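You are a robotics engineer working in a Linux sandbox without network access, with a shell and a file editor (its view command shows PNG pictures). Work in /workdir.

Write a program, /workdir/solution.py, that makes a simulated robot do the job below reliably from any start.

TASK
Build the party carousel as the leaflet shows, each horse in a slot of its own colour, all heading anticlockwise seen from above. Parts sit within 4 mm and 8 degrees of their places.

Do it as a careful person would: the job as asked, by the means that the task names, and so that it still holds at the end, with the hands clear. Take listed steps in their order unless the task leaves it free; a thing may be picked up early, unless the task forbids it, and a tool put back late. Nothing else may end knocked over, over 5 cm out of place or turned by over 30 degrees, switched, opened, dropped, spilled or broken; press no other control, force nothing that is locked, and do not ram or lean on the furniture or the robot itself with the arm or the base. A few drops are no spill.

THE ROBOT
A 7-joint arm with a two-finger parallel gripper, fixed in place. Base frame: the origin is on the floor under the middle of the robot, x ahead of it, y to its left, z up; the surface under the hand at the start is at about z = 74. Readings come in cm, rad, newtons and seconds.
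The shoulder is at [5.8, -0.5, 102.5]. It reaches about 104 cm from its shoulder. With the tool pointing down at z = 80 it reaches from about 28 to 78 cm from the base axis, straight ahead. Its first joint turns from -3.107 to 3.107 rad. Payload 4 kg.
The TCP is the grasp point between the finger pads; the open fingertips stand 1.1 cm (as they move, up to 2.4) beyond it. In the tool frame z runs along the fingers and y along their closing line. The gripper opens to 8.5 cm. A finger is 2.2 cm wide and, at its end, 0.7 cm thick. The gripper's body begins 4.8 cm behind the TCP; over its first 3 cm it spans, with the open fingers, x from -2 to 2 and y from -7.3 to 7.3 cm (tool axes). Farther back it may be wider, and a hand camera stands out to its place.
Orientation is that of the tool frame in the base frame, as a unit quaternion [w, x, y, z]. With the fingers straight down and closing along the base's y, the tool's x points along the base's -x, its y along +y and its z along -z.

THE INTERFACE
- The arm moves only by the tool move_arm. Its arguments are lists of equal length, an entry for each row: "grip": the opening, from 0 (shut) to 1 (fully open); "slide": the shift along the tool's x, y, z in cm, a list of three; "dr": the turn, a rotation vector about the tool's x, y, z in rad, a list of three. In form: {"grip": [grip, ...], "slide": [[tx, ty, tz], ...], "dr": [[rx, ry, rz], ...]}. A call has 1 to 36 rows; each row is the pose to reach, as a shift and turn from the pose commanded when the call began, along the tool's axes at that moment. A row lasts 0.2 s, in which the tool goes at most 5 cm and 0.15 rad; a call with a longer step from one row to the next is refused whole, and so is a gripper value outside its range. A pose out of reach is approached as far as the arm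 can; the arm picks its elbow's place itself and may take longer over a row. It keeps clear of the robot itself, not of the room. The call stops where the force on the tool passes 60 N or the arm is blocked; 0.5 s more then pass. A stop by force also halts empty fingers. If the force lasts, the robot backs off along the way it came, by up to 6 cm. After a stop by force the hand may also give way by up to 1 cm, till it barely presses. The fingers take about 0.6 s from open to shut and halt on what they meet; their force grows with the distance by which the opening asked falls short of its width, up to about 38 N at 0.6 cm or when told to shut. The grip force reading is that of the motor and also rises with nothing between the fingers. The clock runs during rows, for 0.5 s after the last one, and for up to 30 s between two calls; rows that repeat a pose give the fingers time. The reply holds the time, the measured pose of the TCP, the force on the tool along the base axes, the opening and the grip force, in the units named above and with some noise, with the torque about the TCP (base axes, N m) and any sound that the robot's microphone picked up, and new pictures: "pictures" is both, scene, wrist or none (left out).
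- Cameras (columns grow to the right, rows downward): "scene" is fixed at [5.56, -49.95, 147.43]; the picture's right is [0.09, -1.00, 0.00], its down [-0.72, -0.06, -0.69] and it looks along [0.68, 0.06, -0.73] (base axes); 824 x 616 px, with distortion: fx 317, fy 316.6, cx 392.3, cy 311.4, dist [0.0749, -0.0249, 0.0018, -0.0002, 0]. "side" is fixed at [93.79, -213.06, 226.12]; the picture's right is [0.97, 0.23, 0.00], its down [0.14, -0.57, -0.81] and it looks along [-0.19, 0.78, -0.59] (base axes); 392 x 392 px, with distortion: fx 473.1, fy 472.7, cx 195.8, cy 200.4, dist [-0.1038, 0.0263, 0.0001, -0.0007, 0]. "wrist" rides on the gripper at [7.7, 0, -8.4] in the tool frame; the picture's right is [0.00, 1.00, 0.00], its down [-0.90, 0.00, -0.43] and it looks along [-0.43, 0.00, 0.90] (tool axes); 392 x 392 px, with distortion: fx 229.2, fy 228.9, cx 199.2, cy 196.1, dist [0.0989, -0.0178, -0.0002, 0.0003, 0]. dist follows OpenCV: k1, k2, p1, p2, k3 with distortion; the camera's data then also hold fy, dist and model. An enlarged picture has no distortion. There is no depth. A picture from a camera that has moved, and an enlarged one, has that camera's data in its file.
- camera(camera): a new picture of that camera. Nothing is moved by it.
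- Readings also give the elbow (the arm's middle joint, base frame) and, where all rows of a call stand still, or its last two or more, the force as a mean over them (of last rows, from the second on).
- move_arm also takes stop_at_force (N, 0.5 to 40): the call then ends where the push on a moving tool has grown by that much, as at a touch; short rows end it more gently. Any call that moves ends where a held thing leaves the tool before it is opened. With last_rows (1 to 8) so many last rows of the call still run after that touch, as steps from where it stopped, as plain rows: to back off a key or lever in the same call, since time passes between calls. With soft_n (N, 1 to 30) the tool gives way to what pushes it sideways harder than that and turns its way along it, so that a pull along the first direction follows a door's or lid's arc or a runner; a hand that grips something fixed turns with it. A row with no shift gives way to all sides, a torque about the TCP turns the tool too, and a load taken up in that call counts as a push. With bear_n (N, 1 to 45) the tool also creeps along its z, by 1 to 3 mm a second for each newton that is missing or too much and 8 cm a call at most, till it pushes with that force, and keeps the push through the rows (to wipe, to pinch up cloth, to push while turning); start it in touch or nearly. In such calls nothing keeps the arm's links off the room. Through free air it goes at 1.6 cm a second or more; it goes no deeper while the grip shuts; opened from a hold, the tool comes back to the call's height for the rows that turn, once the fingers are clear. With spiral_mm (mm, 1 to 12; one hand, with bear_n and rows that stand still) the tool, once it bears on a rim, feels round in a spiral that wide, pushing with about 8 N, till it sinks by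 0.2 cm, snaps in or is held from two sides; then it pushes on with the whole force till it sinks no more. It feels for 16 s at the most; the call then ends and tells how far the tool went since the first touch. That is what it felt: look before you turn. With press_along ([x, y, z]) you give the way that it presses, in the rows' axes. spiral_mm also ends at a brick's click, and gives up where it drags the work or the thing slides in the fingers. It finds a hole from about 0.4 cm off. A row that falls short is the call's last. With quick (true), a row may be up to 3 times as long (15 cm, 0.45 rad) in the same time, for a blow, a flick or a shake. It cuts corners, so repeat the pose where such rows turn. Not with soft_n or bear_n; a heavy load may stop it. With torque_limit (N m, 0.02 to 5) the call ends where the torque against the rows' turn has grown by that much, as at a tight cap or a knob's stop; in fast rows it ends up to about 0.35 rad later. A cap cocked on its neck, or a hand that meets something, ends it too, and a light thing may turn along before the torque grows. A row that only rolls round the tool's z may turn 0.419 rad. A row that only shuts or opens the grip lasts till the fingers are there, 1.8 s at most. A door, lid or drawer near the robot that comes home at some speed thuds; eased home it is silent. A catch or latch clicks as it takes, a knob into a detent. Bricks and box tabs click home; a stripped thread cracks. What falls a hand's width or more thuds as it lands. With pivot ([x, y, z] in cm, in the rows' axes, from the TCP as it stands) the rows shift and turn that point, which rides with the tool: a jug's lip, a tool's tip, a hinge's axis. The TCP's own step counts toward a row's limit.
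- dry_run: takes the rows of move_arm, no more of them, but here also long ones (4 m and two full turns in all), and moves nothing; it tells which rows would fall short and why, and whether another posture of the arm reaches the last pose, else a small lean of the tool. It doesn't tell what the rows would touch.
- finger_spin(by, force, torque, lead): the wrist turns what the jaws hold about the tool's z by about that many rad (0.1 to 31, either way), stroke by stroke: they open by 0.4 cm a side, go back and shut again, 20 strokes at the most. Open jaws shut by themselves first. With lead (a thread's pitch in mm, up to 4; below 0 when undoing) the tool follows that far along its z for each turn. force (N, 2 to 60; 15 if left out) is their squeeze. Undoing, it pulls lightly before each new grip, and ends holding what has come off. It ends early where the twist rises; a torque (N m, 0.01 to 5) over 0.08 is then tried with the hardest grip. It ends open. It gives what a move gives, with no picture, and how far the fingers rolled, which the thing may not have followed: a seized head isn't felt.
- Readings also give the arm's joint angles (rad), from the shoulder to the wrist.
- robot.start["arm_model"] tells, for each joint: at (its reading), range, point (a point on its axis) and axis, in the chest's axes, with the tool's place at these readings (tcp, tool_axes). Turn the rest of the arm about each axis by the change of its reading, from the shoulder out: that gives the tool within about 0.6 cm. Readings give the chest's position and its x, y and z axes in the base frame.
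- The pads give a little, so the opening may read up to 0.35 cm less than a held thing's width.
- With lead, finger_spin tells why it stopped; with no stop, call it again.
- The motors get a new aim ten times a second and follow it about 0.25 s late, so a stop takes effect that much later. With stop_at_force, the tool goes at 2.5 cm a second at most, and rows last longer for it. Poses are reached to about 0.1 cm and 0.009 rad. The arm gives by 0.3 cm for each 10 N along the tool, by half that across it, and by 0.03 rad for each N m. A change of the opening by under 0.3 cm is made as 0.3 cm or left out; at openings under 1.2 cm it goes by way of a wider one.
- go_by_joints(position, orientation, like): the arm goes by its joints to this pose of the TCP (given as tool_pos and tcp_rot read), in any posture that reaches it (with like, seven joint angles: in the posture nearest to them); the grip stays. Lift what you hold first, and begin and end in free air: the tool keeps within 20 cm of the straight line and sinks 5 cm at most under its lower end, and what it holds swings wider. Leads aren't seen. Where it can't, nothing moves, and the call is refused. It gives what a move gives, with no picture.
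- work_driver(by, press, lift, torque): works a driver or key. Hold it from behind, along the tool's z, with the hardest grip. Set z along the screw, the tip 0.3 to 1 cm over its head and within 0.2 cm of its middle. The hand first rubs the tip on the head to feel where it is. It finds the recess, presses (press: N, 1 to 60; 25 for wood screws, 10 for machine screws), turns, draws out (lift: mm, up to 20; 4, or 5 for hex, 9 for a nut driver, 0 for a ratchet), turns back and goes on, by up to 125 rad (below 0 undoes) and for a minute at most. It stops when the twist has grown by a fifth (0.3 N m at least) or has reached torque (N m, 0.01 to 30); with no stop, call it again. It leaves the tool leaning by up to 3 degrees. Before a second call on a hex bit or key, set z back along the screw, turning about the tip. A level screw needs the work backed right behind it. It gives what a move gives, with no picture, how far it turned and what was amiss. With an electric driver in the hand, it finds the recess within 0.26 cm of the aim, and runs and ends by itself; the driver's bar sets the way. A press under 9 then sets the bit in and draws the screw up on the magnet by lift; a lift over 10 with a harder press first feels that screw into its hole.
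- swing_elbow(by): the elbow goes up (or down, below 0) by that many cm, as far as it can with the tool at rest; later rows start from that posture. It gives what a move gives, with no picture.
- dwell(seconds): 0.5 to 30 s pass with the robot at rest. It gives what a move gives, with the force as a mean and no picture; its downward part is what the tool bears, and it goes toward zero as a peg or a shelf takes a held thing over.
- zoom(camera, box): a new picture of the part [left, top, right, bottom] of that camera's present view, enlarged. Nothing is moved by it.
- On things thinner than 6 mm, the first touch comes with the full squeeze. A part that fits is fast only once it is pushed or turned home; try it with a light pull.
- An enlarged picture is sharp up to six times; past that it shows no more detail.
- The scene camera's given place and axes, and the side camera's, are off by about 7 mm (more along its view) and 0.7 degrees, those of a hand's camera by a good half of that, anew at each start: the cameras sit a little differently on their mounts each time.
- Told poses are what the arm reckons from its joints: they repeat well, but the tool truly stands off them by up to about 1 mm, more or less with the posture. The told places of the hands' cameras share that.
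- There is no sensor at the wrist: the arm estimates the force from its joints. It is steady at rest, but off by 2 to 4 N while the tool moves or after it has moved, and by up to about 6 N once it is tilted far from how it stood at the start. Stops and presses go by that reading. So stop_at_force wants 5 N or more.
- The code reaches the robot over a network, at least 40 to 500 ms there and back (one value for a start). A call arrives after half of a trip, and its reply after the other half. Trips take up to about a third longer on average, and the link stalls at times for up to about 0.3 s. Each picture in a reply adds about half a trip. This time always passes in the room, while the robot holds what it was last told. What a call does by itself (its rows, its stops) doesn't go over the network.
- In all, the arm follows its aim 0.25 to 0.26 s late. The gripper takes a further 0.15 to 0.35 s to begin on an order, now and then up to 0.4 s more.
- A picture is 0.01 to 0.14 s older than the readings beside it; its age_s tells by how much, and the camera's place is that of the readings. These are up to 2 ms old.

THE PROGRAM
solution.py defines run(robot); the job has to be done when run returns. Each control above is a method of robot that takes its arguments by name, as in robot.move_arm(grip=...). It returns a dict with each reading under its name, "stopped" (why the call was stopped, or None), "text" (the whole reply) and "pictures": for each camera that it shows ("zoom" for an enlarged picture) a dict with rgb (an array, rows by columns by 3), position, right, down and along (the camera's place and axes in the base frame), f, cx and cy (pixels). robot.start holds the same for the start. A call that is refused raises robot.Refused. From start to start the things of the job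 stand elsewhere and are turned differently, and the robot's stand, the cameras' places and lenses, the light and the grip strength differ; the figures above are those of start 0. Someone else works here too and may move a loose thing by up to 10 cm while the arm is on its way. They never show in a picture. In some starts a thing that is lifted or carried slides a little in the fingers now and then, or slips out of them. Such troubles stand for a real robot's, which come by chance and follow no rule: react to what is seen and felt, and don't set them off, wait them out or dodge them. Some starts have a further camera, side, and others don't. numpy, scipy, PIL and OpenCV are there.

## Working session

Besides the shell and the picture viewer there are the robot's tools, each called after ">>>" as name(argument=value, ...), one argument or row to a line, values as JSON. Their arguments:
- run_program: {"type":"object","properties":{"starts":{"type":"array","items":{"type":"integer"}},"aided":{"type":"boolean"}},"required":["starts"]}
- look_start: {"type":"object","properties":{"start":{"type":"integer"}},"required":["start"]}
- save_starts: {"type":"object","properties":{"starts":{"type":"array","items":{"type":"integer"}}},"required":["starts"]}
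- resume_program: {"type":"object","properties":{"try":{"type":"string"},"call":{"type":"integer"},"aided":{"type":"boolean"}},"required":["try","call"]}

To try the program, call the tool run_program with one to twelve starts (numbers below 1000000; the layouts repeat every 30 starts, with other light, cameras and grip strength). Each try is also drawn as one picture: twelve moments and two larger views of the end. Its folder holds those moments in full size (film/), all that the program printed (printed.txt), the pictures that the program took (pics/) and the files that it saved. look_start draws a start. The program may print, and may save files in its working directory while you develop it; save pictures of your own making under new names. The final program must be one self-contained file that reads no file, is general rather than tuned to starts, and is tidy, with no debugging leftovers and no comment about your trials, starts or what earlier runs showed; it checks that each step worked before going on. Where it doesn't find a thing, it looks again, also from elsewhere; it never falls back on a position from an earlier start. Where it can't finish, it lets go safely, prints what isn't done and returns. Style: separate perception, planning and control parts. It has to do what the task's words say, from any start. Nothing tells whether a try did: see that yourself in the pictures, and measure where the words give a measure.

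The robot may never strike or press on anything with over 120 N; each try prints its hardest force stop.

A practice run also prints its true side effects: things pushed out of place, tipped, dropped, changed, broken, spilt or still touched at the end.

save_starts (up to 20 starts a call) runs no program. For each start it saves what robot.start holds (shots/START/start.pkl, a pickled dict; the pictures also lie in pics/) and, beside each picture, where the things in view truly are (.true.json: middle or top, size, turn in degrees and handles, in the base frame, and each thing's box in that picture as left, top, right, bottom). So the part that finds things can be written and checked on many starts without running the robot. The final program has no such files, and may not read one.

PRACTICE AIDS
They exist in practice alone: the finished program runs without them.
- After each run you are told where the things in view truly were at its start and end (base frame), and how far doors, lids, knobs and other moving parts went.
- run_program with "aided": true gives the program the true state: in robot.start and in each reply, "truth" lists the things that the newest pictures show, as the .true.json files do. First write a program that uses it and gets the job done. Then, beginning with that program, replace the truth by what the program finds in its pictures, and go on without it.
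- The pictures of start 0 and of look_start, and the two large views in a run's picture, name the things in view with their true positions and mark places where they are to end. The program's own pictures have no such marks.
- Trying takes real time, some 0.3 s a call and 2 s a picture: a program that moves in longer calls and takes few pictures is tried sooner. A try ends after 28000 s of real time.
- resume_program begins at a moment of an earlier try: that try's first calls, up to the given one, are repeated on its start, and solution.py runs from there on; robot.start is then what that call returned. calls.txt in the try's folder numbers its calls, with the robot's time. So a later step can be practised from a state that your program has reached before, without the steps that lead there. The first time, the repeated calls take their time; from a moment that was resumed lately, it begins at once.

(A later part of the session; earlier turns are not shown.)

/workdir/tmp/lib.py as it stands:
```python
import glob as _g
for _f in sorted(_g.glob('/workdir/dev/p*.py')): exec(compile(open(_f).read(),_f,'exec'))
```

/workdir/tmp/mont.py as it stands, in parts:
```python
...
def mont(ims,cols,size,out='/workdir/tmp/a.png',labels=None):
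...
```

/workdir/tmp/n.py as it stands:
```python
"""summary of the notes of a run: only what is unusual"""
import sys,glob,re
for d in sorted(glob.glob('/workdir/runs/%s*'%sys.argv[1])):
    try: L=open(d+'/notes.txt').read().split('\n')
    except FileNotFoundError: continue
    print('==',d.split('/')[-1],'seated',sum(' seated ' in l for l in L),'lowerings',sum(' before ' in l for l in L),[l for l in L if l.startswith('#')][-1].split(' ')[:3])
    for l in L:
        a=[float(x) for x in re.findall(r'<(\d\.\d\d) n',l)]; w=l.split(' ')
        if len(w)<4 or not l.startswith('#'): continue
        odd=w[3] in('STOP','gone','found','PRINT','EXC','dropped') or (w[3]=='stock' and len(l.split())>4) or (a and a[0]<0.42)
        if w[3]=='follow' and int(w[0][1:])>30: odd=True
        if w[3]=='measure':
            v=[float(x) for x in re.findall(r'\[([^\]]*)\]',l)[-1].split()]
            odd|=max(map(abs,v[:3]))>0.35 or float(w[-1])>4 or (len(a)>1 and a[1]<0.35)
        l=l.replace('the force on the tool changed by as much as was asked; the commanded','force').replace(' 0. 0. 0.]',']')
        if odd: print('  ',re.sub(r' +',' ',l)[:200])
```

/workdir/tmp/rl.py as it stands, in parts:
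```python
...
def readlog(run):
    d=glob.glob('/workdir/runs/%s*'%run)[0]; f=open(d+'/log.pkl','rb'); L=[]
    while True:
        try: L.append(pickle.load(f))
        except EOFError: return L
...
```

>>> run_program(
  starts=[5,14,18,8,10,11,12,15,19,20],
  aided=true,
)

```text
start 5: the program ran to its end; ended at 566 s after 354 calls; force stops 0; side effects: none; picture: runs/015_start5/film.png
truly, at the start (base frame, cm): carousel base middle [58.1, 14.5, 75.8], turned -47.0 degrees; pink horse middle [37.3, 30.6, 79.6], turned -46.0 degrees; blue horse middle [26.4, 32.6, 79.6], turned -46.0 degrees; green horse middle [38.9, 19.6, 79.6], turned -46.0 degrees; pink horse middle [43.5, 24.1, 79.6], turned -46.0 degrees; blue horse middle [31.1, 37.0, 79.6], turned -46.0 degrees; green horse middle [32.7, 26.1, 79.6], turned -46.0 degrees; striped column middle [66.7, 36.3, 81.0], turned 69.0 degrees; carousel deck middle [75.0, -6.3, 74.9], turned -44.0 degrees; favour jar middle [26.2, 59.6, 76.1], turned 5.0 degrees; favour jar middle [37.4, 45.8, 76.1], turned 51.0 degrees; favour jar middle [31.5, 52.3, 76.1], turned 16.0 degrees; favour jar middle [40.9, 56.7, 76.1], turned -37.0 degrees; upper post middle [94.1, 9.3, 77.4], turned -95.0 degrees; striped canopy middle [51.7, 37.7, 76.2], turned -47.0 degrees; carousel flag middle [74.3, 21.9, 77.0], turned -113.0 degrees
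truly, at the end (base frame, cm): carousel base middle [58.1, 14.5, 75.8], turned -47.0 degrees; pink horse middle [53.1, 19.9, 80.4], turned -137.0 degrees; blue horse middle [50.9, 12.9, 80.4], turned -77.0 degrees; green horse middle [60.3, 21.5, 80.4], turned 162.0 degrees; pink horse middle [63.1, 9.0, 80.4], turned 43.0 degrees; blue horse middle [65.3, 16.0, 80.4], turned 102.0 degrees; green horse middle [55.9, 7.4, 80.4], turned -17.0 degrees; striped column middle [58.1, 14.4, 82.8], turned 43.0 degrees; carousel deck middle [58.1, 14.4, 86.8], turned 43.0 degrees; favour jar middle [57.9, 8.1, 88.4], turned -59.0 degrees; favour jar middle [51.8, 14.8, 88.4], turned 23.0 degrees; favour jar middle [64.5, 14.2, 88.4], turned -31.0 degrees; favour jar middle [58.4, 20.8, 88.4], turned -69.0 degrees; upper post middle [58.1, 14.4, 91.2], turned -137.0 degrees; striped canopy middle [58.0, 14.4, 94.2], turned -92.0 degrees; carousel flag middle [58.7, 13.7, 98.2], turned -46.0 degrees
The carousel is built.

start 14: the program ran to its end; ended at 569 s after 337 calls; force stops 0; side effects: none; picture: runs/015_start14/film.png
truly, at the start (base frame, cm): carousel base middle [54.3, 10.7, 75.8], turned 142.0 degrees; pink horse middle [34.9, 30.3, 79.6], turned -41.0 degrees; blue horse middle [23.9, 31.3, 79.6], turned -41.0 degrees; green horse middle [37.6, 19.6, 79.6], turned -41.0 degrees; pink horse middle [41.8, 24.5, 79.6], turned -41.0 degrees; blue horse middle [28.1, 36.2, 79.6], turned -41.0 degrees; green horse middle [30.8, 25.5, 79.6], turned -41.0 degrees; striped column middle [77.5, 28.1, 81.0], turned -80.0 degrees; carousel deck middle [74.1, -12.1, 74.9], turned -177.0 degrees; favour jar middle [41.2, 46.5, 76.1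], turned -73.0 degrees; favour jar middle [25.6, 51.7, 76.1], turned -10.0 degrees; favour jar middle [64.5, 29.4, 76.1], turned -180.0 degrees; favour jar middle [32.2, 60.4, 76.1], turned -37.0 degrees; upper post middle [98.9, 2.2, 77.4], turned -166.0 degrees; striped canopy middle [50.0, 35.5, 76.2], turned -42.0 degrees; carousel flag middle [71.8, 20.7, 77.0], turned 18.0 degrees
truly, at the end (base frame, cm): carousel base middle [54.3, 10.7, 75.8], turned 142.0 degrees; pink horse middle [48.3, 15.4, 80.4], turned -128.0 degrees; blue horse middle [47.5, 7.9, 80.4], turned -68.0 degrees; green horse middle [55.4, 18.0, 80.4], turned 172.0 degrees; blue horse middle [61.2, 13.5, 80.4], turned 111.0 degrees; striped column middle [54.3, 10.7, 82.8], turned -128.0 degrees; carousel deck middle [54.4, 10.7, 86.8], turned -128.0 degrees; favour jar middle [55.2, 4.2, 88.4], turned -111.0 degrees; favour jar middle [53.6, 16.9, 88.4], turned -59.0 degrees; favour jar middle [48.0, 9.9, 88.4], turned 155.0 degrees; favour jar middle [60.7, 11.5, 88.4], turned -92.0 degrees; upper post middle [54.3, 10.6, 91.2], turned 143.0 degrees; striped canopy middle [54.3, 10.6, 94.2], turned -84.0 degrees; carousel flag middle [55.0, 10.1, 98.2], turned -38.0 degrees; column holder middle [78.8, 9.5, 75.1], turned -45.0 degrees; horse holder middle [32.8, 27.8, 75.2], turned -41.0 degrees
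The carousel is built.

start 18: the program ran to its end; ended at 591 s after 350 calls; force stops 0; side effects: none; picture: runs/015_start18/film.png
truly, at the start (base frame, cm): carousel base middle [45.1, 19.5, 75.8], turned -130.0 degrees; pink horse middle [21.9, 40.5, 79.6], turned -44.0 degrees; blue horse middle [11.0, 42.2, 79.6], turned -44.0 degrees; green horse middle [23.8, 29.6, 79.6], turned -44.0 degrees; pink horse middle [28.3, 34.2, 79.6], turned -44.0 degrees; blue horse middle [15.4, 46.8, 79.6], turned -44.0 degrees; green horse middle [17.4, 35.9, 79.6], turned -44.0 degrees; striped column middle [56.9, 31.1, 81.0], turned 103.0 degrees; carousel deck middle [62.7, -2.9, 74.9], turned -84.0 degrees; favour jar middle [2.6, 49.5, 76.1], turned 51.0 degrees; favour jar middle [18.4, 67.5, 76.1], turned -15.0 degrees; favour jar middle [18.4, 55.4, 76.1], turned 97.0 degrees; favour jar middle [26.4, 62.5, 76.1], turned 134.0 degrees; upper post middle [73.6, 19.5, 77.4], turned -39.0 degrees; striped canopy middle [34.0, 47.5, 76.2], turned 163.0 degrees; carousel flag middle [68.9, 23.2, 74.7], turned -36.0 degrees
truly, at the end (base frame, cm): carousel base middle [45.1, 19.5, 75.8], turned -130.0 degrees; pink horse middle [40.4, 13.9, 80.4], turned -40.0 degrees; blue horse middle [42.6, 26.5, 80.4], turned -160.0 degrees; green horse middle [37.8, 20.8, 80.4], turned -100.0 degrees; pink horse middle [49.9, 25.2, 80.4], turned 140.0 degrees; green horse middle [52.4, 18.2, 80.4], turned 80.0 degrees; striped column middle [45.1, 19.5, 82.8], turned 140.0 degrees; carousel deck middle [45.1, 19.5, 86.8], turned -40.0 degrees; favour jar middle [44.5, 25.8, 88.4], turned -4.0 degrees; favour jar middle [51.6, 20.1, 88.4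], turned -70.0 degrees; favour jar middle [38.8, 19.0, 88.4], turned 80.0 degrees; upper post middle [45.1, 19.6, 91.2], turned 140.0 degrees; striped canopy middle [45.1, 19.6, 94.2], turned 141.0 degrees; carousel flag middle [45.7, 20.3, 98.2], turned 51.0 degrees; horse holder middle [19.6, 38.2, 75.2], turned -44.0 degrees
Setback: the jar slipped out of the fingers.
The carousel is built.

start 8: the program ran to its end; ended at 668 s after 351 calls; force stops 0; side effects: none; picture: runs/015_start8/film.png
truly, at the start (base frame, cm): carousel base middle [51.7, -3.9, 75.8], turned -177.0 degrees; pink horse middle [48.4, 23.8, 79.6], turned -90.0 degrees; blue horse middle [42.0, 32.8, 79.6], turned -90.0 degrees; green horse middle [42.0, 14.8, 79.6], turned -90.0 degrees; pink horse middle [48.4, 14.8, 79.6], turned -90.0 degrees; blue horse middle [48.4, 32.8, 79.6], turned -90.0 degrees; green horse middle [42.0, 23.8, 79.6], turned -90.0 degrees; striped column middle [71.1, -1.4, 81.0], turned 112.0 degrees; carousel deck middle [50.1, -33.3, 74.9], turned -166.0 degrees; favour jar middle [67.1, 38.0, 76.1], turned 89.0 degrees; favour jar middle [61.4, 31.1, 76.1], turned -130.0 degrees; favour jar middle [74.6, 36.7, 76.1], turned -106.0 degrees; favour jar middle [63.7, 43.7, 76.1], turned 109.0 degrees; upper post middle [76.1, -22.2, 77.4], turned -159.0 degrees; striped canopy middle [66.7, 16.4, 76.2], turned -86.0 degrees; carousel flag middle [82.7, -10.1, 77.0], turned -6.0 degrees
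truly, at the end (base frame, cm): carousel base middle [51.7, -3.9, 75.8], turned -177.0 degrees; pink horse middle [44.3, -4.2, 80.4], turned -87.0 degrees; blue horse middle [55.1, 2.7, 80.4], turned 153.0 degrees; green horse middle [47.7, 2.3, 80.4], turned -147.0 degrees; pink horse middle [59.1, -3.5, 80.4], turned 92.0 degrees; blue horse middle [48.3, -10.4, 80.4], turned -27.0 degrees; green horse middle [55.7, -10.1, 80.4], turned 33.0 degrees; striped column middle [51.7, -3.9, 82.8], turned 93.0 degrees; carousel deck middle [51.7, -3.9, 86.8], turned -177.0 degrees; favour jar middle [47.4, -8.7, 88.4], turned 46.0 degrees; favour jar middle [56.0, 0.9, 88.4], turned -157.0 degrees; favour jar middle [56.5, -8.3, 88.4], turned -149.0 degrees; favour jar middle [47.0, 0.4, 88.4], turned 66.0 degrees; upper post middle [51.7, -3.9, 91.2], turned 93.0 degrees; striped canopy middle [51.8, -3.9, 94.2], turned -87.0 degrees; carousel flag middle [52.7, -3.9, 98.2], turned 2.0 degrees
Setback: the deck has moved.
Setback: the deck was not where it had been.
The carousel is built.

start 10: the program ran to its end; ended at 1204 s after 616 calls; force stops 0; side effects: none; picture: runs/015_start10/film.png
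truly, at the start (base frame, cm): carousel base middle [48.6, 22.5, 75.8], turned -56.0 degrees; pink horse middle [26.7, 43.0, 79.6], turned -44.0 degrees; blue horse middle [15.8, 44.7, 79.6], turned -44.0 degrees; green horse middle [28.7, 32.1, 79.6], turned -44.0 degrees; pink horse middle [33.2, 36.7, 79.6], turned -44.0 degrees; blue horse middle [20.3, 49.3, 79.6], turned -44.0 degrees; green horse middle [22.3, 38.4, 79.6], turned -44.0 degrees; striped column middle [59.7, 38.0, 81.0], turned 35.0 degrees; carousel deck middle [66.4, 2.1, 74.9], turned 64.0 degrees; favour jar middle [6.1, 54.9, 76.1], turned -54.0 degrees; favour jar middle [26.9, 55.8, 76.1], turned -119.0 degrees; favour jar middle [38.5, 63.9, 76.1], turned -82.0 degrees; favour jar middle [30.7, 71.9, 76.1], turned -28.0 degrees; upper post middle [88.4, 23.4, 77.4], turned -49.0 degrees; striped canopy middle [46.5, 53.7, 76.2], turned -63.0 degrees; carousel flag middle [61.5, 47.1, 77.0], turned -43.0 degrees
truly, at the end (base frame, cm): carousel base middle [48.6, 22.5, 75.8], turned -56.0 degrees; pink horse middle [52.8, 16.3, 80.4], turned 34.0 degrees; blue horse middle [41.3, 21.9, 80.4], turned -85.0 degrees; green horse middle [45.4, 15.8, 80.4], turned -26.0 degrees; pink horse middle [44.5, 28.6, 80.4], turned -146.0 degrees; blue horse middle [56.0, 23.0, 80.4], turned 94.0 degrees; green horse middle [51.9, 29.3, 80.4], turned 154.0 degrees; striped column middle [48.6, 22.5, 82.8], turned 34.0 degrees; carousel deck middle [48.6, 22.4, 86.8], turned 124.0 degrees; favour jar middle [42.4, 23.7, 88.4], turned -109.0 degrees; favour jar middle [55.0, 21.2, 88.4], turned -160.0 degrees; favour jar middle [47.4, 16.3, 88.4], turned -130.0 degrees; favour jar middle [49.8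, 28.7, 88.4], turned -68.0 degrees; upper post middle [48.6, 22.4, 91.2], turned -146.0 degrees; striped canopy middle [48.6, 22.4, 94.2], turned -100.0 degrees; carousel flag middle [49.1, 21.6, 98.2], turned -55.0 degrees
Setback: the fingers did not close properly on the jar.
Setback: the jar was not where it had been.
Setback: the flag does not sit properly.
Setback: no flag can be taken.
Setback: no flag can be taken.
Setback: no flag can be taken.
Setback: no flag can be taken.
Setback: no flag can be taken.
Setback: no flag can be taken.
Not done: flag on the canopy.

start 11: the program ran to its end; ended at 559 s after 339 calls; force stops 0; side effects: none; picture: runs/015_start11/film.png
truly, at the start (base frame, cm): carousel base middle [50.6, 15.9, 75.8], turned -46.0 degrees; pink horse middle [31.5, 34.5, 79.6], turned -44.0 degrees; blue horse middle [20.6, 36.1, 79.6], turned -44.0 degrees; green horse middle [33.5, 23.6, 79.6], turned -44.0 degrees; pink horse middle [38.0, 28.2, 79.6], turned -44.0 degrees; blue horse middle [25.0, 40.7, 79.6], turned -44.0 degrees; green horse middle [27.1, 29.9, 79.6], turned -44.0 degrees; striped column middle [90.4, -2.2, 81.0], turned 115.0 degrees; carousel deck middle [65.8, -2.6, 74.9], turned -48.0 degrees; favour jar middle [34.3, 47.1, 76.1], turned -21.0 degrees; favour jar middle [27.8, 50.8, 76.1], turned 64.0 degrees; favour jar middle [15.6, 44.0, 76.1], turned 68.0 degrees; favour jar middle [37.3, 59.6, 76.1], turned -26.0 degrees; upper post middle [89.8, 8.2, 77.4], turned 16.0 degrees; striped canopy middle [45.7, 39.7, 76.2], turned -49.0 degrees; carousel flag middle [86.2, 25.4, 77.0], turned 171.0 degrees
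truly, at the end (base frame, cm): carousel base middle [50.6, 15.9, 75.8], turned -46.0 degrees; green horse middle [48.6, 8.7, 80.4], turned -16.0 degrees; pink horse middle [45.4, 21.2, 80.4], turned -136.0 degrees; green horse middle [52.5, 23.0, 80.4], turned 164.0 degrees; striped column middle [50.6, 15.9, 82.8], turned -135.0 degrees; carousel deck middle [50.6, 15.9, 86.8], turned 45.0 degrees; favour jar middle [57.0, 15.9, 88.4], turned -65.0 degrees; favour jar middle [50.6, 9.6, 88.4], turned 2.0 degrees; favour jar middle [44.2, 16.0, 88.4], turned 10.0 degrees; favour jar middle [50.6, 22.4, 88.4], turned -58.0 degrees; upper post middle [50.6, 15.9, 91.2], turned -45.0 degrees; striped canopy middle [50.6, 15.9, 94.2], turned -90.0 degrees; carousel flag middle [49.9, 16.5, 98.2], turned 142.0 degrees; horse holder middle [29.3, 32.1, 75.2], turned -44.0 degrees
The carousel is built.

start 12: the program ran to its end; ended at 593 s after 348 calls; force stops 0; side effects: none; picture: runs/015_start12/film.png
truly, at the start (base frame, cm): carousel base middle [54.7, 12.5, 75.8], turned -43.0 degrees; pink horse middle [33.9, 29.0, 79.6], turned -47.0 degrees; blue horse middle [23.1, 31.2, 79.6], turned -47.0 degrees; green horse middle [35.3, 18.0, 79.6], turned -47.0 degrees; pink horse middle [40.0, 22.4, 79.6], turned -47.0 degrees; blue horse middle [27.8, 35.6, 79.6], turned -47.0 degrees; green horse middle [29.2, 24.6, 79.6], turned -47.0 degrees; striped column middle [70.7, 22.7, 81.0], turned 104.0 degrees; carousel deck middle [70.9, -5.3, 74.9], turned 46.0 degrees; favour jar middle [39.4, 51.4, 76.1], turned -174.0 degrees; favour jar middle [32.0, 47.3, 76.1], turned -56.0 degrees; favour jar middle [66.2, 33.8, 76.1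], turned -59.0 degrees; favour jar middle [14.7, 38.4, 76.1], turned -22.0 degrees; upper post middle [82.9, 18.8, 77.4], turned -143.0 degrees; striped canopy middle [47.6, 33.3, 76.2], turned -46.0 degrees; carousel flag middle [91.3, -4.4, 77.0], turned -100.0 degrees
truly, at the end (base frame, cm): carousel base middle [54.7, 12.5, 75.8], turned -43.0 degrees; pink horse middle [49.3, 17.5, 80.4], turned -133.0 degrees; blue horse middle [47.6, 10.3, 80.4], turned -73.0 degrees; green horse middle [56.3, 19.7, 80.4], turned 167.0 degrees; carousel deck middle [54.7, 12.5, 86.8], turned 47.0 degrees; favour jar middle [48.4, 12.3, 88.4], turned 112.0 degrees; favour jar middle [61.1, 12.7, 88.4], turned -73.0 degrees; favour jar middle [54.5, 18.9, 88.4], turned -76.0 degrees; striped canopy middle [54.7, 12.5, 94.2], turned -87.0 degrees; carousel flag middle [55.4, 11.9, 98.2], turned -42.0 degrees; horse holder middle [31.6, 26.8, 75.2], turned -47.0 degrees
The carousel is built.

start 15: the program ran to its end; ended at 569 s after 344 calls; force stops 0; side effects: none; picture: runs/015_start15/film.png
truly, at the start (base frame, cm): carousel base middle [51.2, 20.3, 75.8], turned 134.0 degrees; pink horse middle [29.1, 38.7, 79.6], turned -47.0 degrees; blue horse middle [18.3, 40.9, 79.6], turned -47.0 degrees; green horse middle [30.5, 27.7, 79.6], turned -47.0 degrees; pink horse middle [35.2, 32.0, 79.6], turned -47.0 degrees; blue horse middle [23.0, 45.3, 79.6], turned -47.0 degrees; green horse middle [24.4, 34.3, 79.6], turned -47.0 degrees; striped column middle [79.4, 41.4, 81.0], turned 118.0 degrees; carousel deck middle [70.2, -0.7, 74.9], turned -43.0 degrees; favour jar middle [37.3, 68.7, 76.1], turned 173.0 degrees; favour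 jar middle [12.6, 53.2, 76.1], turned 98.0 degrees; favour jar middle [28.3, 51.9, 76.1], turned -159.0 degrees; favour jar middle [35.7, 56.3, 76.1], turned 179.0 degrees; upper post middle [89.6, 15.8, 77.4], turned 83.0 degrees; striped canopy middle [41.4, 44.0, 76.2], turned -128.0 degrees; carousel flag middle [56.2, 41.3, 77.0], turned 3.0 degrees
truly, at the end (base frame, cm): carousel base middle [51.2, 20.3, 75.8], turned 134.0 degrees; pink horse middle [56.4, 14.9, 80.4], turned 44.0 degrees; blue horse middle [44.0, 18.5, 80.4], turned -77.0 degrees; green horse middle [49.1, 13.2, 80.4], turned -16.0 degrees; pink horse middle [46.2, 25.6, 80.4], turned -137.0 degrees; green horse middle [53.4, 27.3, 80.4], turned 164.0 degrees; striped column middle [51.3, 20.3, 82.8], turned 43.0 degrees; carousel deck middle [51.3, 20.3, 86.8], turned 43.0 degrees; favour jar middle [51.5, 26.8, 88.4], turned 142.0 degrees; favour jar middle [45.0, 20.6, 88.4], turned 37.0 degrees; favour jar middle [57.7, 20.0, 88.4], turned 155.0 degrees; favour jar middle [51.1, 13.9, 88.4], turned 129.0 degrees; upper post middle [51.3, 20.2, 91.2], turned 42.0 degrees; striped canopy middle [51.3, 20.3, 94.2], turned -136.0 degrees; carousel flag middle [52.0, 19.7, 98.2], turned -45.0 degrees; column holder middle [75.3, 20.2, 75.1], turned -45.0 degrees
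The carousel is built.

start 19: the program ran to its end; ended at 586 s after 350 calls; force stops 0; side effects: none; picture: runs/015_start19/film.png
truly, at the start (base frame, cm): carousel base middle [41.5, -16.0, 75.8], turned -91.0 degrees; pink horse middle [40.7, 15.4, 79.6], turned -90.0 degrees; blue horse middle [34.4, 24.5, 79.6], turned -90.0 degrees; green horse middle [34.2, 6.5, 79.6], turned -90.0 degrees; pink horse middle [40.6, 6.4, 79.6], turned -90.0 degrees; blue horse middle [40.8, 24.4, 79.6], turned -90.0 degrees; green horse middle [34.3, 15.5, 79.6], turned -90.0 degrees; striped column middle [75.3, -30.7, 81.0], turned -105.0 degrees; carousel deck middle [42.5, -40.0, 74.9], turned 88.0 degrees; favour jar middle [63.7, 28.9, 76.1], turned 165.0 degrees; favour jar middle [47.3, 34.5, 76.1], turned 124.0 degrees; favour jar middle [51.3, 24.8, 76.1], turned -151.0 degrees; favour jar middle [59.3, 23.5, 76.1], turned 174.0 degrees; upper post middle [59.7, -20.1, 77.4], turned 136.0 degrees; striped canopy middle [53.9, 7.4, 76.2], turned 21.0 degrees; carousel flag middle [49.8, -56.2, 77.0], turned -48.0 degrees
truly, at the end (base frame, cm): carousel base middle [41.5, -16.0, 75.8], turned -91.0 degrees; pink horse middle [41.4, -23.4, 80.4], turned 0.0 degrees; green horse middle [35.0, -19.7, 80.4], turned -61.0 degrees; pink horse middle [41.5, -8.6, 80.4], turned 179.0 degrees; blue horse middle [47.8, -19.8, 80.4], turned 59.0 degrees; green horse middle [47.9, -12.4, 80.4], turned 119.0 degrees; striped column middle [41.5, -16.0, 82.8], turned -91.0 degrees; carousel deck middle [41.5, -16.0, 86.8], turned 179.0 degrees; favour jar middle [36.9, -11.5, 88.4], turned 168.0 degrees; favour jar middle [46.0, -11.5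, 88.4], turned 63.0 degrees; favour jar middle [36.8, -20.5, 88.4], turned 155.0 degrees; favour jar middle [45.9, -20.6, 88.4], turned 127.0 degrees; upper post middle [41.5, -16.0, 91.2], turned -1.0 degrees; striped canopy middle [41.4, -16.0, 94.2], turned -1.0 degrees; carousel flag middle [41.4, -16.9, 98.2], turned -90.0 degrees; column holder middle [57.5, -34.0, 75.1], turned -90.0 degrees
Setback: the jar has moved.
Setback: the jar was not where it had been.
The carousel is built.

start 20: the program ran to its end; ended at 731 s after 361 calls; force stops 0; side effects: none; picture: runs/015_start20/film.png
truly, at the start (base frame, cm): carousel base middle [45.3, 13.0, 75.8], turned -90.0 degrees; pink horse middle [44.6, 40.9, 79.6], turned -89.0 degrees; blue horse middle [38.1, 49.8, 79.6], turned -89.0 degrees; green horse middle [38.3, 31.8, 79.6], turned -89.0 degrees; pink horse middle [44.7, 31.9, 79.6], turned -89.0 degrees; blue horse middle [44.5, 49.9, 79.6], turned -89.0 degrees; green horse middle [38.2, 40.8, 79.6], turned -89.0 degrees; striped column middle [60.6, 16.5, 81.0], turned 102.0 degrees; carousel deck middle [46.3, -12.9, 74.9], turned 170.0 degrees; favour jar middle [68.4, 25.5, 76.1], turned 101.0 degrees; favour jar middle [60.3, 57.3, 76.1], turned -9.0 degrees; favour jar middle [43.3, 66.2, 76.1], turned 112.0 degrees; favour jar middle [46.0, 57.2, 76.1], turned -89.0 degrees; upper post middle [80.5, -11.4, 77.4], turned -124.0 degrees; striped canopy middle [56.4, 38.4, 76.2], turned -97.0 degrees; carousel flag middle [72.7, -8.5, 77.0], turned -105.0 degrees
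truly, at the end (base frame, cm): carousel base middle [45.3, 13.0, 75.8], turned -90.0 degrees; blue horse middle [38.9, 16.7, 80.4], turned -120.0 degrees; green horse middle [38.9, 9.3, 80.4], turned -60.0 degrees; pink horse middle [45.3, 20.4, 80.4], turned 180.0 degrees; green horse middle [51.7, 16.7, 80.4], turned 119.0 degrees; striped column middle [45.3, 13.0, 82.8], turned 90.0 degrees; carousel deck middle [45.3, 13.1, 86.8], turned 180.0 degrees; favour jar middle [40.8, 17.6, 88.4], turned 101.0 degrees; favour jar middle [49.9, 17.6, 88.4], turned -40.0 degrees; favour jar middle [40.8, 8.6, 88.4], turned 59.0 degrees; favour jar middle [49.8, 8.6, 88.4], turned -88.0 degrees; upper post middle [45.3, 13.0, 91.2], turned 179.0 degrees; striped canopy middle [45.3, 13.0, 94.2], turned -135.0 degrees; carousel flag middle [45.3, 12.1, 98.2], turned -90.0 degrees; column holder middle [62.5, -4.0, 75.1], turned -90.0 degrees
Setback: the column slipped out of the fingers.
The carousel is built.
```

```bash
cd /workdir && python3 tmp/n.py 015 | cut -c1-220
```

```text
== 015_start10 seated 15 lowerings 15 ['#616', 't1204', 'c74']
   #243 t427 c29 PRINT Setback: the fingers did not close properly on the jar.
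   #245 t432 c29 inspect jar <0.02 n146 [ 0.32 -0.17 0. 0. 0. 0. ]>
   #246 t432 c30 PRINT Setback: the jar was not where it had been.
   #246 t432 c30 found jar [54.94 21.16 86.32][ 0. 0. -40.9] [42.37 23.55 86.32][ 0. 0. -55.9] [30.75 71.82 74. ][0. 0. 0.] [41.58 64.03 74. ][0. 0. 0.]
   #350 t607 c40 seated flag <0.00 n21 [ 0.01 0. -0. -0.12 0.42 -0.22]> <0.67 n85 [0.01 0.03 0. 0. 0. 0.12]> [ 0.01 -0.02 -0.01][-0.4 0.1 -0.3]
   #350 t607 c40 PRINT Setback: the flag does not sit properly.
   #399 t712 c45 found flag
   #435 t793 c49 PRINT Setback: no flag can be taken.
   #471 t874 c54 PRINT Setback: no flag can be taken.
   #507 t955 c58 PRINT Setback: no flag can be taken.
   #543 t1037 c63 PRINT Setback: no flag can be taken.
   #579 t1119 c69 PRINT Setback: no flag can be taken.
   #615 t1201 c74 PRINT Setback: no flag can be taken.
   #616 t1204 c74 PRINT Not done: flag on the canopy.
== 015_start11 seated 15 lowerings 15 ['#339', 't559', 'c39']
   #188 t317 c25 STOP stopped in row 25: force po [ 1.1 -1.9 1.7]
   #333 t548 c39 measure flag <0.63 n54 [-0.01 0.01 0.01 0.22 0.4 -0.36]> <0.88 n400 [ 0.01 0.01 0.01 0. 0. -0.03]> [-0.02 0.07 -2.25] 0.58
   #339 t559 c39 PRINT The carousel is built.
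== 015_start12 seated 15 lowerings 15 ['#348', 't593', 'c39']
   #348 t593 c39 PRINT The carousel is built.
== 015_start14 seated 15 lowerings 15 ['#337', 't568', 'c39']
   #109 t203 c20 measure pink horse <0.76 n446 [ 0.06 -0.03 -0.04 0.15 0.11 -0.15]> <0.70 n385 [-0.05 0.06 -0.03 0. 0. 0.27]> [ 0.05 0.01 -0.77] 0.24
   #319 t539 c37 follow base <0.46 n171 [-0.02 0.04 0. 0. 0. 0.28]> [54.24 10.61 74. ][ 0. 0. 141.1] [54.22 10.65 74. ][ 0. 0. 141.4]
   #327 t554 c38 measure flag <0.86 n182 [-0.02 -0. 0. 0.14 0.25 5.99]> <0.91 n557 [ 0.01 0.03 0. 0. 0. -0.15]> [-0.03 -0. -0.03] 6.00
   #337 t568 c39 PRINT The carousel is built.
== 015_start15 seated 15 lowerings 15 ['#344', 't569', 'c39']
   #344 t569 c39 PRINT The carousel is built.
== 015_start18 seated 15 lowerings 15 ['#350', 't591', 'c40']
   #132 t235 c22 measure blue horse <0.79 n468 [-0.04 -0.02 0.03 0.21 0.31 0.04]> <0.69 n362 [-0.05 -0.04 -0.01 0. 0. -0.22]> [-0.13 0. -0.76] 0.38
   #216 t366 c28 STOP stopped in row 7: the held thing left the tool; the commanded pose is now the measured one [-0.3 -0.8 -0.3]
   #216 t366 c28 dropped jar [18.33 55.35 91.17][0.3 0. 0.2] 0.00
   #216 t366 c28 PRINT Setback: the jar slipped out of the fingers.
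   #220 t375 c28 found jar [26.27 62.18 74. ][0. 0. 0.] [44.48 25.76 86.37][ 0. 0. -54.3] [18.22 67.13 74. ][0. 0. 0.] [18.59 56.23 74. ][0. 0. 0.]
   #337 t571 c39 measure flag <0.70 n240 [-0.02 -0.06 0.06 -0.01 -0.18 -0.56]> <0.66 n447 [ 0.05 -0.04 0.07 0. 0. -0.24]> [-0.01 -0.07 -0.37] 0.59
   #350 t591 c40 PRINT The carousel is built.
== 015_start19 seated 15 lowerings 15 ['#350', 't586', 'c39']
   #78 t148 c17 measure blue horse <0.82 n373 [-0.03 0.03 -0.03 -0.1 -0.09 -0.01]> <0.84 n395 [-0.04 0.01 -0.01 0. 0. 0. ]> [-0. 0.03 -0.76] 0.14
   #201 t340 c25 last jar <0.00 n160 [-0. 0. 0. 0. 0. 0.]>
   #202 t342 c25 PRINT Setback: the jar has moved.
   #204 t343 c25 inspect jar <0.00 n145 [ 0.03 0.02 -0. 0. 0. 0. ]>
   #205 t343 c25 PRINT Setback: the jar was not where it had been.
   #205 t343 c25 found jar [47.19 34.42 74. ][0. 0. 0.] [59.33 23.36 74. ][0. 0. 0.] [63.56 28.81 74. ][0. 0. 0.] [48.85 16.92 74. ][0. 0. 0.]
   #350 t586 c39 PRINT The carousel is built.
== 015_start20 seated 15 lowerings 15 ['#361', 't731', 'c39']
   #26 t80 c15 STOP stopped in row 4: the held thing left the tool; the commanded pose is now the measured one [-0.2 1. -0.4]
   #26 t80 c15 dropped column [60.55 16.5 82.76][-0.1 -0. 12.7] 0.00
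   #26 t80 c15 PRINT Setback: the column slipped out of the fingers.
   #29 t83 c15 found column [60.53 16.58 74. ][ 0. 0. 13.7]
   #302 t620 c35 measure post <0.63 n358 [ 0. -0.04 0.08 -0.02 -0.2 -0. ]> <0.60 n319 [-0.02 0.06 -0. 0. 0. -0. ]> [-0.01 -0.06 -0.57] 0.20
   #361 t731 c39 PRINT The carousel is built.
== 015_start5 seated 15 lowerings 15 ['#354', 't566', 'c39']
   #354 t566 c39 PRINT The carousel is built.
== 015_start8 seated 15 lowerings 15 ['#351', 't668', 'c42']
   #173 t342 c24 last deck <0.00 n209 [ 0.01 -0. -0. 0. 0. 0.2 ]>
   #174 t344 c24 PRINT Setback: the deck has moved.
   #176 t345 c25 inspect deck <0.10 n236 [-0.59 0.49 -0. 0. 0. -0.37]>
   #177 t345 c26 PRINT Setback: the deck was not where it had been.
   #177 t345 c26 found deck [ 51.68 -41.59 74. ][ 0. 0. 13.9]
   #197 t384 c28 STOP stopped in row 25: force po [-0.9 -1. 2.3]
   #248 t474 c32 follow leaflet <0.14 n129 [ 0.11 -0.08 -0. 0. 0. 0.07]> [88.72 26.9 74. ][ 0. 0. -6.8] [88.83 26.83 74. ][ 0. 0. -6.7]
   #351 t668 c42 PRINT The carousel is built.
```

```bash
cd /workdir && grep -E '^#(23[5-9]|24[0-9]|33[5-9]|34[0-9]|35[0-9]) ' runs/015_start10/notes.txt | cut -c1-230; echo; grep -E '^#(32[0-9]|33[0-9]) ' runs/015_start11/notes.txt | cut -c1-230; cat tmp/rl.py; cat tmp/replay.py
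```

```text
#236 t415 c29 inspect jar <0.72 n153 [-0.14  0.13  0.    0.    0.    0.  ]>
#239 t417 c29 last jar <0.88 n158 [ 0.03  0.01 -0.    0.    0.    0.  ]>
#241 t423 c29 grip jar 0.00 [38.39 63.92 74.  ][0. 0. 0.] [38.47 63.94 77.78][-177.1  -23.3  -11.6]
#243 t427 c29 PRINT  Setback: the fingers did not close properly on the jar.
#245 t432 c29 inspect jar <0.02 n146 [ 0.32 -0.17  0.    0.    0.    0.  ]>
#246 t432 c30 PRINT  Setback: the jar was not where it had been.
#246 t432 c30 found jar [54.94 21.16 86.32][  0.    0.  -40.9] [42.37 23.55 86.32][  0.    0.  -55.9] [30.75 71.82 74.  ][0. 0. 0.] [41.58 64.03 74.  ][0. 0. 0.]
#248 t435 c30 inspect jar <0.59 n150 [-0.05 -0.02 -0.    0.    0.    0.  ]>
#336 t583 c39 last flag <0.94 n86 [ 0.    0.01 -0.    0.    0.   -0.14]>
#338 t588 c39 grip flag 1.76 [60.88 47.72 74.  ][  0.    0.  -43.5] [60.84 47.73 78.09][175.5 -20.8  23.1]
#342 t596 c39 measure flag <0.58 n129 [-0.01 -0.02 -0.06 -0.02 -0.12  0.07]> <0.93 n494 [ 0.02  0.06 -0.    0.    0.   -0.19]> [-0.02 -0.05 -0.06] 0.14
#345 t598 c40 measure flag <0.64 n81 [-0.   -0.01 -0.02  0.17  0.1  -0.33]> <0.90 n467 [-0.01 -0.01 -0.    0.    0.    0.01]> [-0.02 -0.03 -0.02] 0.38
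#346 t600 c40 before flag [48.53 22.31 95.21][  0.    0.  -55.2] [48.56 22.29 96.63][ -0.1  -0.2 -55.4]
#347 t603 c40 after flag [48.53 22.31 95.21][  0.    0.  -55.2] [48.57 22.27 95.2 ][ -0.1  -0.2 -55.4]
#350 t607 c40 seated flag <0.00 n21 [ 0.01  0.   -0.   -0.12  0.42 -0.22]> <0.67 n85 [0.01 0.03 0.   0.   0.   0.12]> [ 0.01 -0.02 -0.01][-0.4  0.1 -0.3]
#350 t607 c40 PRINT  Setback: the flag does not sit properly.

#321 t530 c38 inspect flag <0.98 n83 [ 0.12 -0.14 -0.    0.    0.   -1.14]>
#324 t533 c38 last flag <1.00 n91 [ 0.02  0.01  0.    0.    0.   -0.04]>
#326 t538 c38 grip flag 1.76 [87.09 25.25 74.  ][  0.    0.  170.7] [86.66 25.21 78.11][-172.3   -8.6  -46.2]
#330 t546 c38 measure flag <0.59 n99 [0.   0.   0.02 0.06 0.22 0.2 ]> <0.90 n418 [0.   0.01 0.   0.   0.   0.15]> [0.   0.03 0.03] 0.31
#333 t548 c39 measure flag <0.63 n54 [-0.01  0.01  0.01  0.22  0.4  -0.36]> <0.88 n400 [ 0.01  0.01  0.01  0.    0.   -0.03]> [-0.02  0.07 -2.25] 0.58
#334 t550 c39 before flag [50.6  15.9  95.25][  0.    0.  134.6] [50.63 15.91 96.72][ -0.   -0.3 134.3]
#335 t553 c39 after flag [50.6  15.9  95.25][  0.    0.  134.6] [50.56 15.98 95.09][  0.   -0.3 134.6]
#338 t557 c39 seated flag <0.96 n23 [ 0.04 -0.01 -0.01  0.14 -0.3   6.09]> <0.78 n85 [ 0.02 -0.02  0.    0.    0.   -0.08]> [-0.01 -0.03 -0.01][-0.3  0.1  6.2]
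#339 t559 c39 PRINT  The carousel is built.
"""reads a run's log"""
from geo import *
def readlog(run):
    d=glob.glob('/workdir/runs/%s*'%run)[0]; f=open(d+'/log.pkl','rb'); L=[]
    while True:
        try: L.append(pickle.load(f))
        except EOFError: return L
if __name__=='__main__':
    L=readlog(sys.argv[1]); a,b=int(sys.argv[2]),int(sys.argv[3]); ims=[];lab=[]
    for i in range(a,min(b+1,len(L))):
        for c,p in (L[i][2].get('pictures') or {}).items():
            if len(sys.argv)>6 and c not in sys.argv[6]: continue
            ims.append(np.ascontiguousarray(p['rgb'][...,::-1])); lab.append('%d %s'%(i,c))
    mont(ims,int(sys.argv[4]),int(sys.argv[5]),labels=lab); print(len(ims))
"""replays a log with the code as it is; dumps the state before each measure"""
from rl import *
import lib,copy,os
KN={k.name:k for k in STOCK}
class End(BaseException): pass
class Replay:
    class Refused(Exception): pass
    def __init__(s,L): s.L=L; s.start=L[0][2]; s.n=0
    def __getattr__(s,name):
        def call(**kw):
            s.n+=1
            if s.n>=len(s.L) or s.L[s.n][0]!=name: raise End('%d %s'%(s.n,name))
            return s.L[s.n][2]
        return call
def snap(B):
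    W=B.tabletop; ix=lambda t:None if t is None or t not in W.things else W.things.index(t)
    return dict(things=[(t.kind.name,t.pose.copy(),ix(t.support)) for t in W.things],edge=W.edge.points[W.edge.vertices],held=ix(B.held),
      grasp=B.grasp and (B.grasp.tool.copy(),tuple(B.grasp.hold),B.grasp.opening),origin=B.origin,aim=B.arm.aim.copy(),grip=B.arm.grip,n=B.arm.robot.n,
      mounts={k:(m.twist.copy(),m.white) for k,m in B.cameras.mounts.items()})
def restore(L,S):
    R=Replay(L); B=Builder(R); R.n=S['n']; W=B.tabletop
    W.things=[Thing(KN[n],p) for n,p,_ in S['things']]
    for t,(_,_,i) in zip(W.things,S['things']): t.support=None if i is None else W.things[i]
    W.edge=ConvexHull(S['edge']); B.held=None if S['held'] is None else W.things[S['held']]
    if S['grasp']: B.grasp=Grasp(S['grasp'][0],Hold(*S['grasp'][1]),S['grasp'][2],0)
    B.origin=S['origin']; B.arm.aim=S['aim']; B.arm.grip=S['grip']; B.arm.reading=[l[2] for l in L[:R.n+1] if 'tool_pos' in l[2]][-1]
    for k,(t,w) in S['mounts'].items(): B.cameras.mounts[k].twist[:]=t; B.cameras.mounts[k].white=w
    return B
if __name__=='__main__':
  lib.NOTE=lambda *a:0; lib.print=lambda *a:0; m0=Builder.measure; t0=Builder.take
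  for run in sys.argv[1:]:
    L=readlog(run); D=[]
    def measure(s,support,slack,*a):
        D.append(dict(snap(s),what='measure',support=None if support is None else s.tabletop.things.index(support),slack=slack)); return m0(s,support,slack,*a)
    Builder.measure=measure
    try: lib.run(Replay(L))
    except (End,Setback) as e: print(run,'ended',e)
    pickle.dump(D,open('/workdir/tmp/states_%s.pkl'%run,'wb')); print(run,len(D),flush=True)
```

```bash
cd /workdir && python3 - <<'E'
import sys; sys.path.insert(0,'tmp')
from rl import *
ims=[];lab=[]
for run,idx in (('015_start10',(239,344,345,350)),('015_start11',(329,332,333,338))):
    L=readlog(run)
    for i in idx:
        for c,p in (L[i][2].get('pictures') or {}).items():
            ims.append(np.ascontiguousarray(p['rgb'][...,::-1])); lab.append('%s %d %s'%(run[-2:],i,c))
mont(ims,4,390,labels=lab); print(lab)
E
```

```text
['10 239 wrist', '10 344 wrist', '10 345 zoom', '10 350 wrist', '11 329 wrist', '11 332 wrist', '11 333 zoom', '11 338 wrist']
```

View /workdir/tmp/a.png

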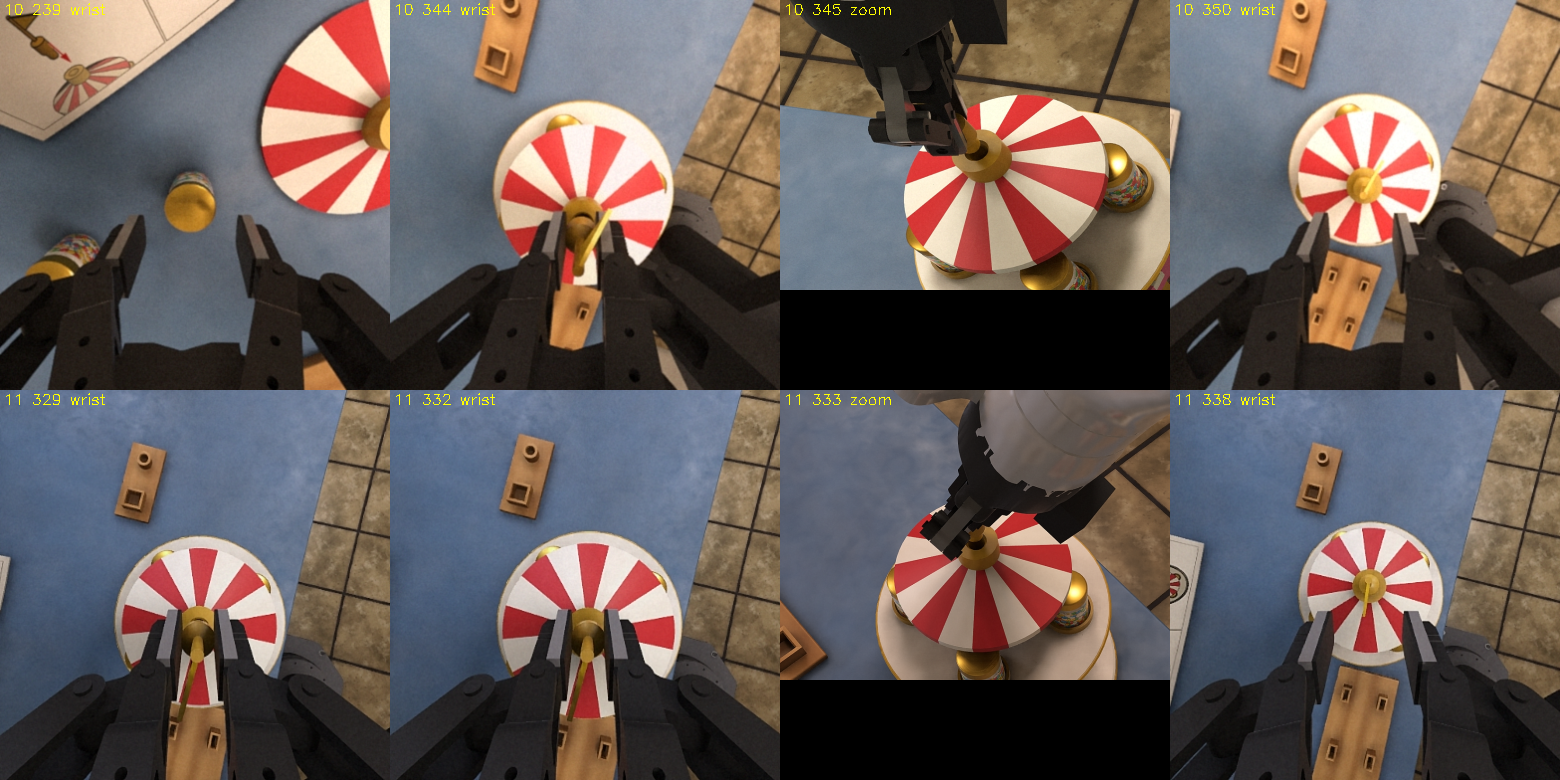

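```bash
cd /workdir && python3 - <<'E'
import sys; sys.path.insert(0,'tmp')
from rl import *
for run,a,b in (('015_start20',23,27),('015_start18',213,217),('014_start13',0,0)):
    L=readlog(run)
    if a==0:
        i=[k for k,l in enumerate(L) if 'left the tool' in str(l[2].get('stopped'))][0]; a,b=i-3,i+1
    for i in range(a,b):
        n,kw,r=L[i]
        print(run,i,n,len(kw.get('grip',[])),r.get('t'),r.get('tool_pos'),r.get('opening'),r.get('finger_force'),r.get('stopped'),r.get('sound'))
        if r.get('stopped'): print(np.round(kw['slide'],1).tolist()); print(r['text'][:900])
L=readlog('015_start18'); print([t for t in L[0][2]['truth'] if 'flag' in str(t)][:1] if isinstance(L[0][2]['truth'],list) else L[0][2]['truth'])
E
```

```text
015_start20 23 move_arm 13 73.7 [60.54, 16.56, 87.03] 3.81 0.0 None None
015_start20 24 move_arm 3 75.6 [60.52, 16.56, 87.03] 2.01 22.1 None None
015_start20 25 move_arm 8 78.1 [60.52, 16.61, 89.04] 2.01 21.9 None None
015_start20 26 move_arm 15 79.7 [60.54, 16.54, 95.79] 0.0 18.1 stopped in row 4: the held thing left the tool; the commanded pose is now the measured one None
[[-0.0, 0.0, -1.2], [-0.0, 0.0, -3.5], [-0.0, 0.0, -5.8], [-0.0, 0.0, -7.0], [-0.0, 1.2, -7.0], [-0.1, 3.5, -7.0], [-0.1, 6.4, -7.0], [-0.0, 9.4, -7.0], [0.0, 12.3, -7.0], [0.1, 14.6, -7.0], [0.1, 15.8, -7.0], [0.1, 15.8, -6.2], [0.1, 15.8, -4.7], [0.1, 15.8, -4.0], [0.1, 15.8, -4.0]]
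t: 79.7
tool_pos: [60.54, 16.54, 95.79]
tcp_rot: [0.0, 0.781, -0.625, 0.0]
force: [-0.2, 1.0, -0.4]
ft_torque: [0.07, -0.07, 0.15]
opening: 0.0
finger_force: 18.1
joint angles: [0.443, 0.693, 0.302, 1.161, -0.199, 1.316, -1.508]
elbow: [30.6, 11.09, 134.8]
joints allow a turn about the tool's z of: [1.745, -5.236]
chest position: [0.01, 0.0, 102.46]
chest axes: [[1.0, 0.0, 0.0], [0.0, 1.0, 0.0], [0.0, 0.0, 1.0]]
stopped in row 4: the held thing left the tool; the commanded pose is now the measured one
015_start18 213 move_arm 13 360.6 [18.43, 55.34, 77.64] 5.21 0.1 None None
015_start18 214 move_arm 3 362.1 [18.43, 55.35, 77.66] 3.29 20.4 None None
015_start18 215 move_arm 8 364.3 [18.41, 55.34, 79.69] 3.29 20.7 None None
015_start18 216 move_arm 34 366.1 [18.33, 55.33, 94.81] 0.0 13.9 stopped in row 7: the held thing left the tool; the commanded pose is now the measured one None
[[-0.0, 0.0, -1.1], [-0.0, 0.0, -3.2], [-0.0, 0.0, -5.8], [-0.0, 0.0, -8.4], [-0.0, 0.0, -11.1], [-0.0, 0.0, -13.7], [-0.0, 0.0, -16.3], [-0.0, 0.0, -18.4], [-0.0, 0.0, -19.5], [-1.2, 0.0, -19.5], [-3.5, 0.1, -19.5], [-6.3, -0.0, -19.5], [-9.2, -0.3, -19.5], [-12.1, -0.7, -19.5], [-14.9, -1.3, -19.5], [-17.7, -2.0, -19.5], [-20.4, -2.9, -19.5], [-23.1, -3.9, -19.5], [-25.7, -5.1, -19.5], [-28.3, -6.5, -19.5], [-30.7, -8.0, -19.5], [-33.1, -9.7, -19.5], [-35.4, -11.5, -19.5], [-37.5, -13.4, -19.5], [-39.5, -15.5, -19.5], [-41.3, -17.7, -19.5], [-43.0, -20.0, -19.5], [-44.3, -22.0, -19.5], [-44.9, -23.0, -19.5], [-44.9, -23.0, -18.5], [-44.9, -23.0, -16.5], [-44.9, -23.0, -14.5], [-44.9, -23.0, -13.5], [-44.9, -23.0, -13.5]]
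t: 366.1
tool_pos: [18.33, 55.33, 94.81]
tcp_rot: [0.0, 0.257, 0.966, 0.002]
force: [-0.3, -0.8, -0.3]
ft_torque: [-0.06, -0.05, -0.17]
opening: 0.0
finger_force: 13.9
joint angles: [1.421, 0.682, 0.138, 1.194, -0.091, 1.267, 1.335]
elbow: [10.52, 26.2, 135.11]
joints allow a turn about the tool's z of: [4.887, -2.269]
chest position: [-0.01, 0.01, 102.48]
chest axes: [[1.0, 0.0, 0.0], [0.0, 1.0, 0.0], [0.0, 0.0, 1.0]]
heard: thud
stopped in row 7: the held thing left the tool; the commanded pose is now the measured one
014_start13 255 move_arm 13 448.5 [24.12, 67.48, 77.56] 5.24 0.1 None None
014_start13 256 move_arm 3 450.2 [24.13, 67.49, 77.6] 3.33 35.0 None None
014_start13 257 move_arm 8 452.4 [24.16, 67.5, 79.63] 3.33 34.4 None None
014_start13 258 move_arm 33 454.4 [23.44, 65.0, 93.9] 0.0 25.4 stopped in row 7: the held thing left the tool; the commanded pose is now the measured one None
[[-0.0, 0.2, -1.0], [-0.1, 0.5, -3.1], [-0.3, 1.0, -5.8], [-0.4, 1.5, -8.4], [-0.5, 1.9, -11.0], [-0.6, 2.4, -13.6], [-0.8, 2.8, -16.3], [-0.9, 3.2, -18.4], [-0.9, 3.4, -19.4], [0.1, 3.9, -19.4], [2.2, 4.9, -19.4], [4.7, 6.4, -19.4], [7.1, 7.9, -19.4], [9.5, 9.5, -19.4], [11.7, 11.3, -19.4], [13.9, 13.1, -19.4], [16.0, 15.1, -19.4], [18.1, 17.1, -19.4], [20.0, 19.3, -19.4], [21.8, 21.5, -19.4], [23.5, 23.8, -19.4], [25.1, 26.2, -19.4], [26.5, 28.7, -19.4], [27.9, 31.2, -19.4], [29.1, 33.8, -19.4], [30.2, 36.5, -19.4], [31.0, 38.6, -19.4], [31.3, 39.7, -19.4], [31.3, 39.7, -18.4], [31.3, 39.7, -16.4], [31.3, 39.7, -14.4], [31.3, 39.7, -13.4], [31.3, 39.7, -13.4]]
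t: 454.4
tool_pos: [23.44, 65.0, 93.9]
tcp_rot: [-0.001, 1.0, -0.003, 0.0]
force: [2.0, 2.4, 1.3]
ft_torque: [-0.36, 0.36, 0.18]
opening: 0.0
finger_force: 25.4
joint angles: [1.304, 1.021, -0.014, 0.539, 0.012, 1.581, -1.314]
elbow: [15.98, 34.39, 124.5]
joints allow a turn about the tool's z of: [1.92, -4.538]
chest position: [-0.01, -0.0, 102.48]
chest axes: [[1.0, 0.0, 0.0], [0.0, 1.0, 0.0], [0.0, 0.0, 1.0]]
heard: thud
stopped in row 7: the held thing left the tool; the commanded pose is now the measured one
[{'name': 'carousel flag', 'centre': [68.9, 23.2, 74.7], 'size': [3.6, 1.8, 6.0], 'yaw': -36.0, 'tilt': 90, 'foot_top_z': [73.5, 75.9]}]
```

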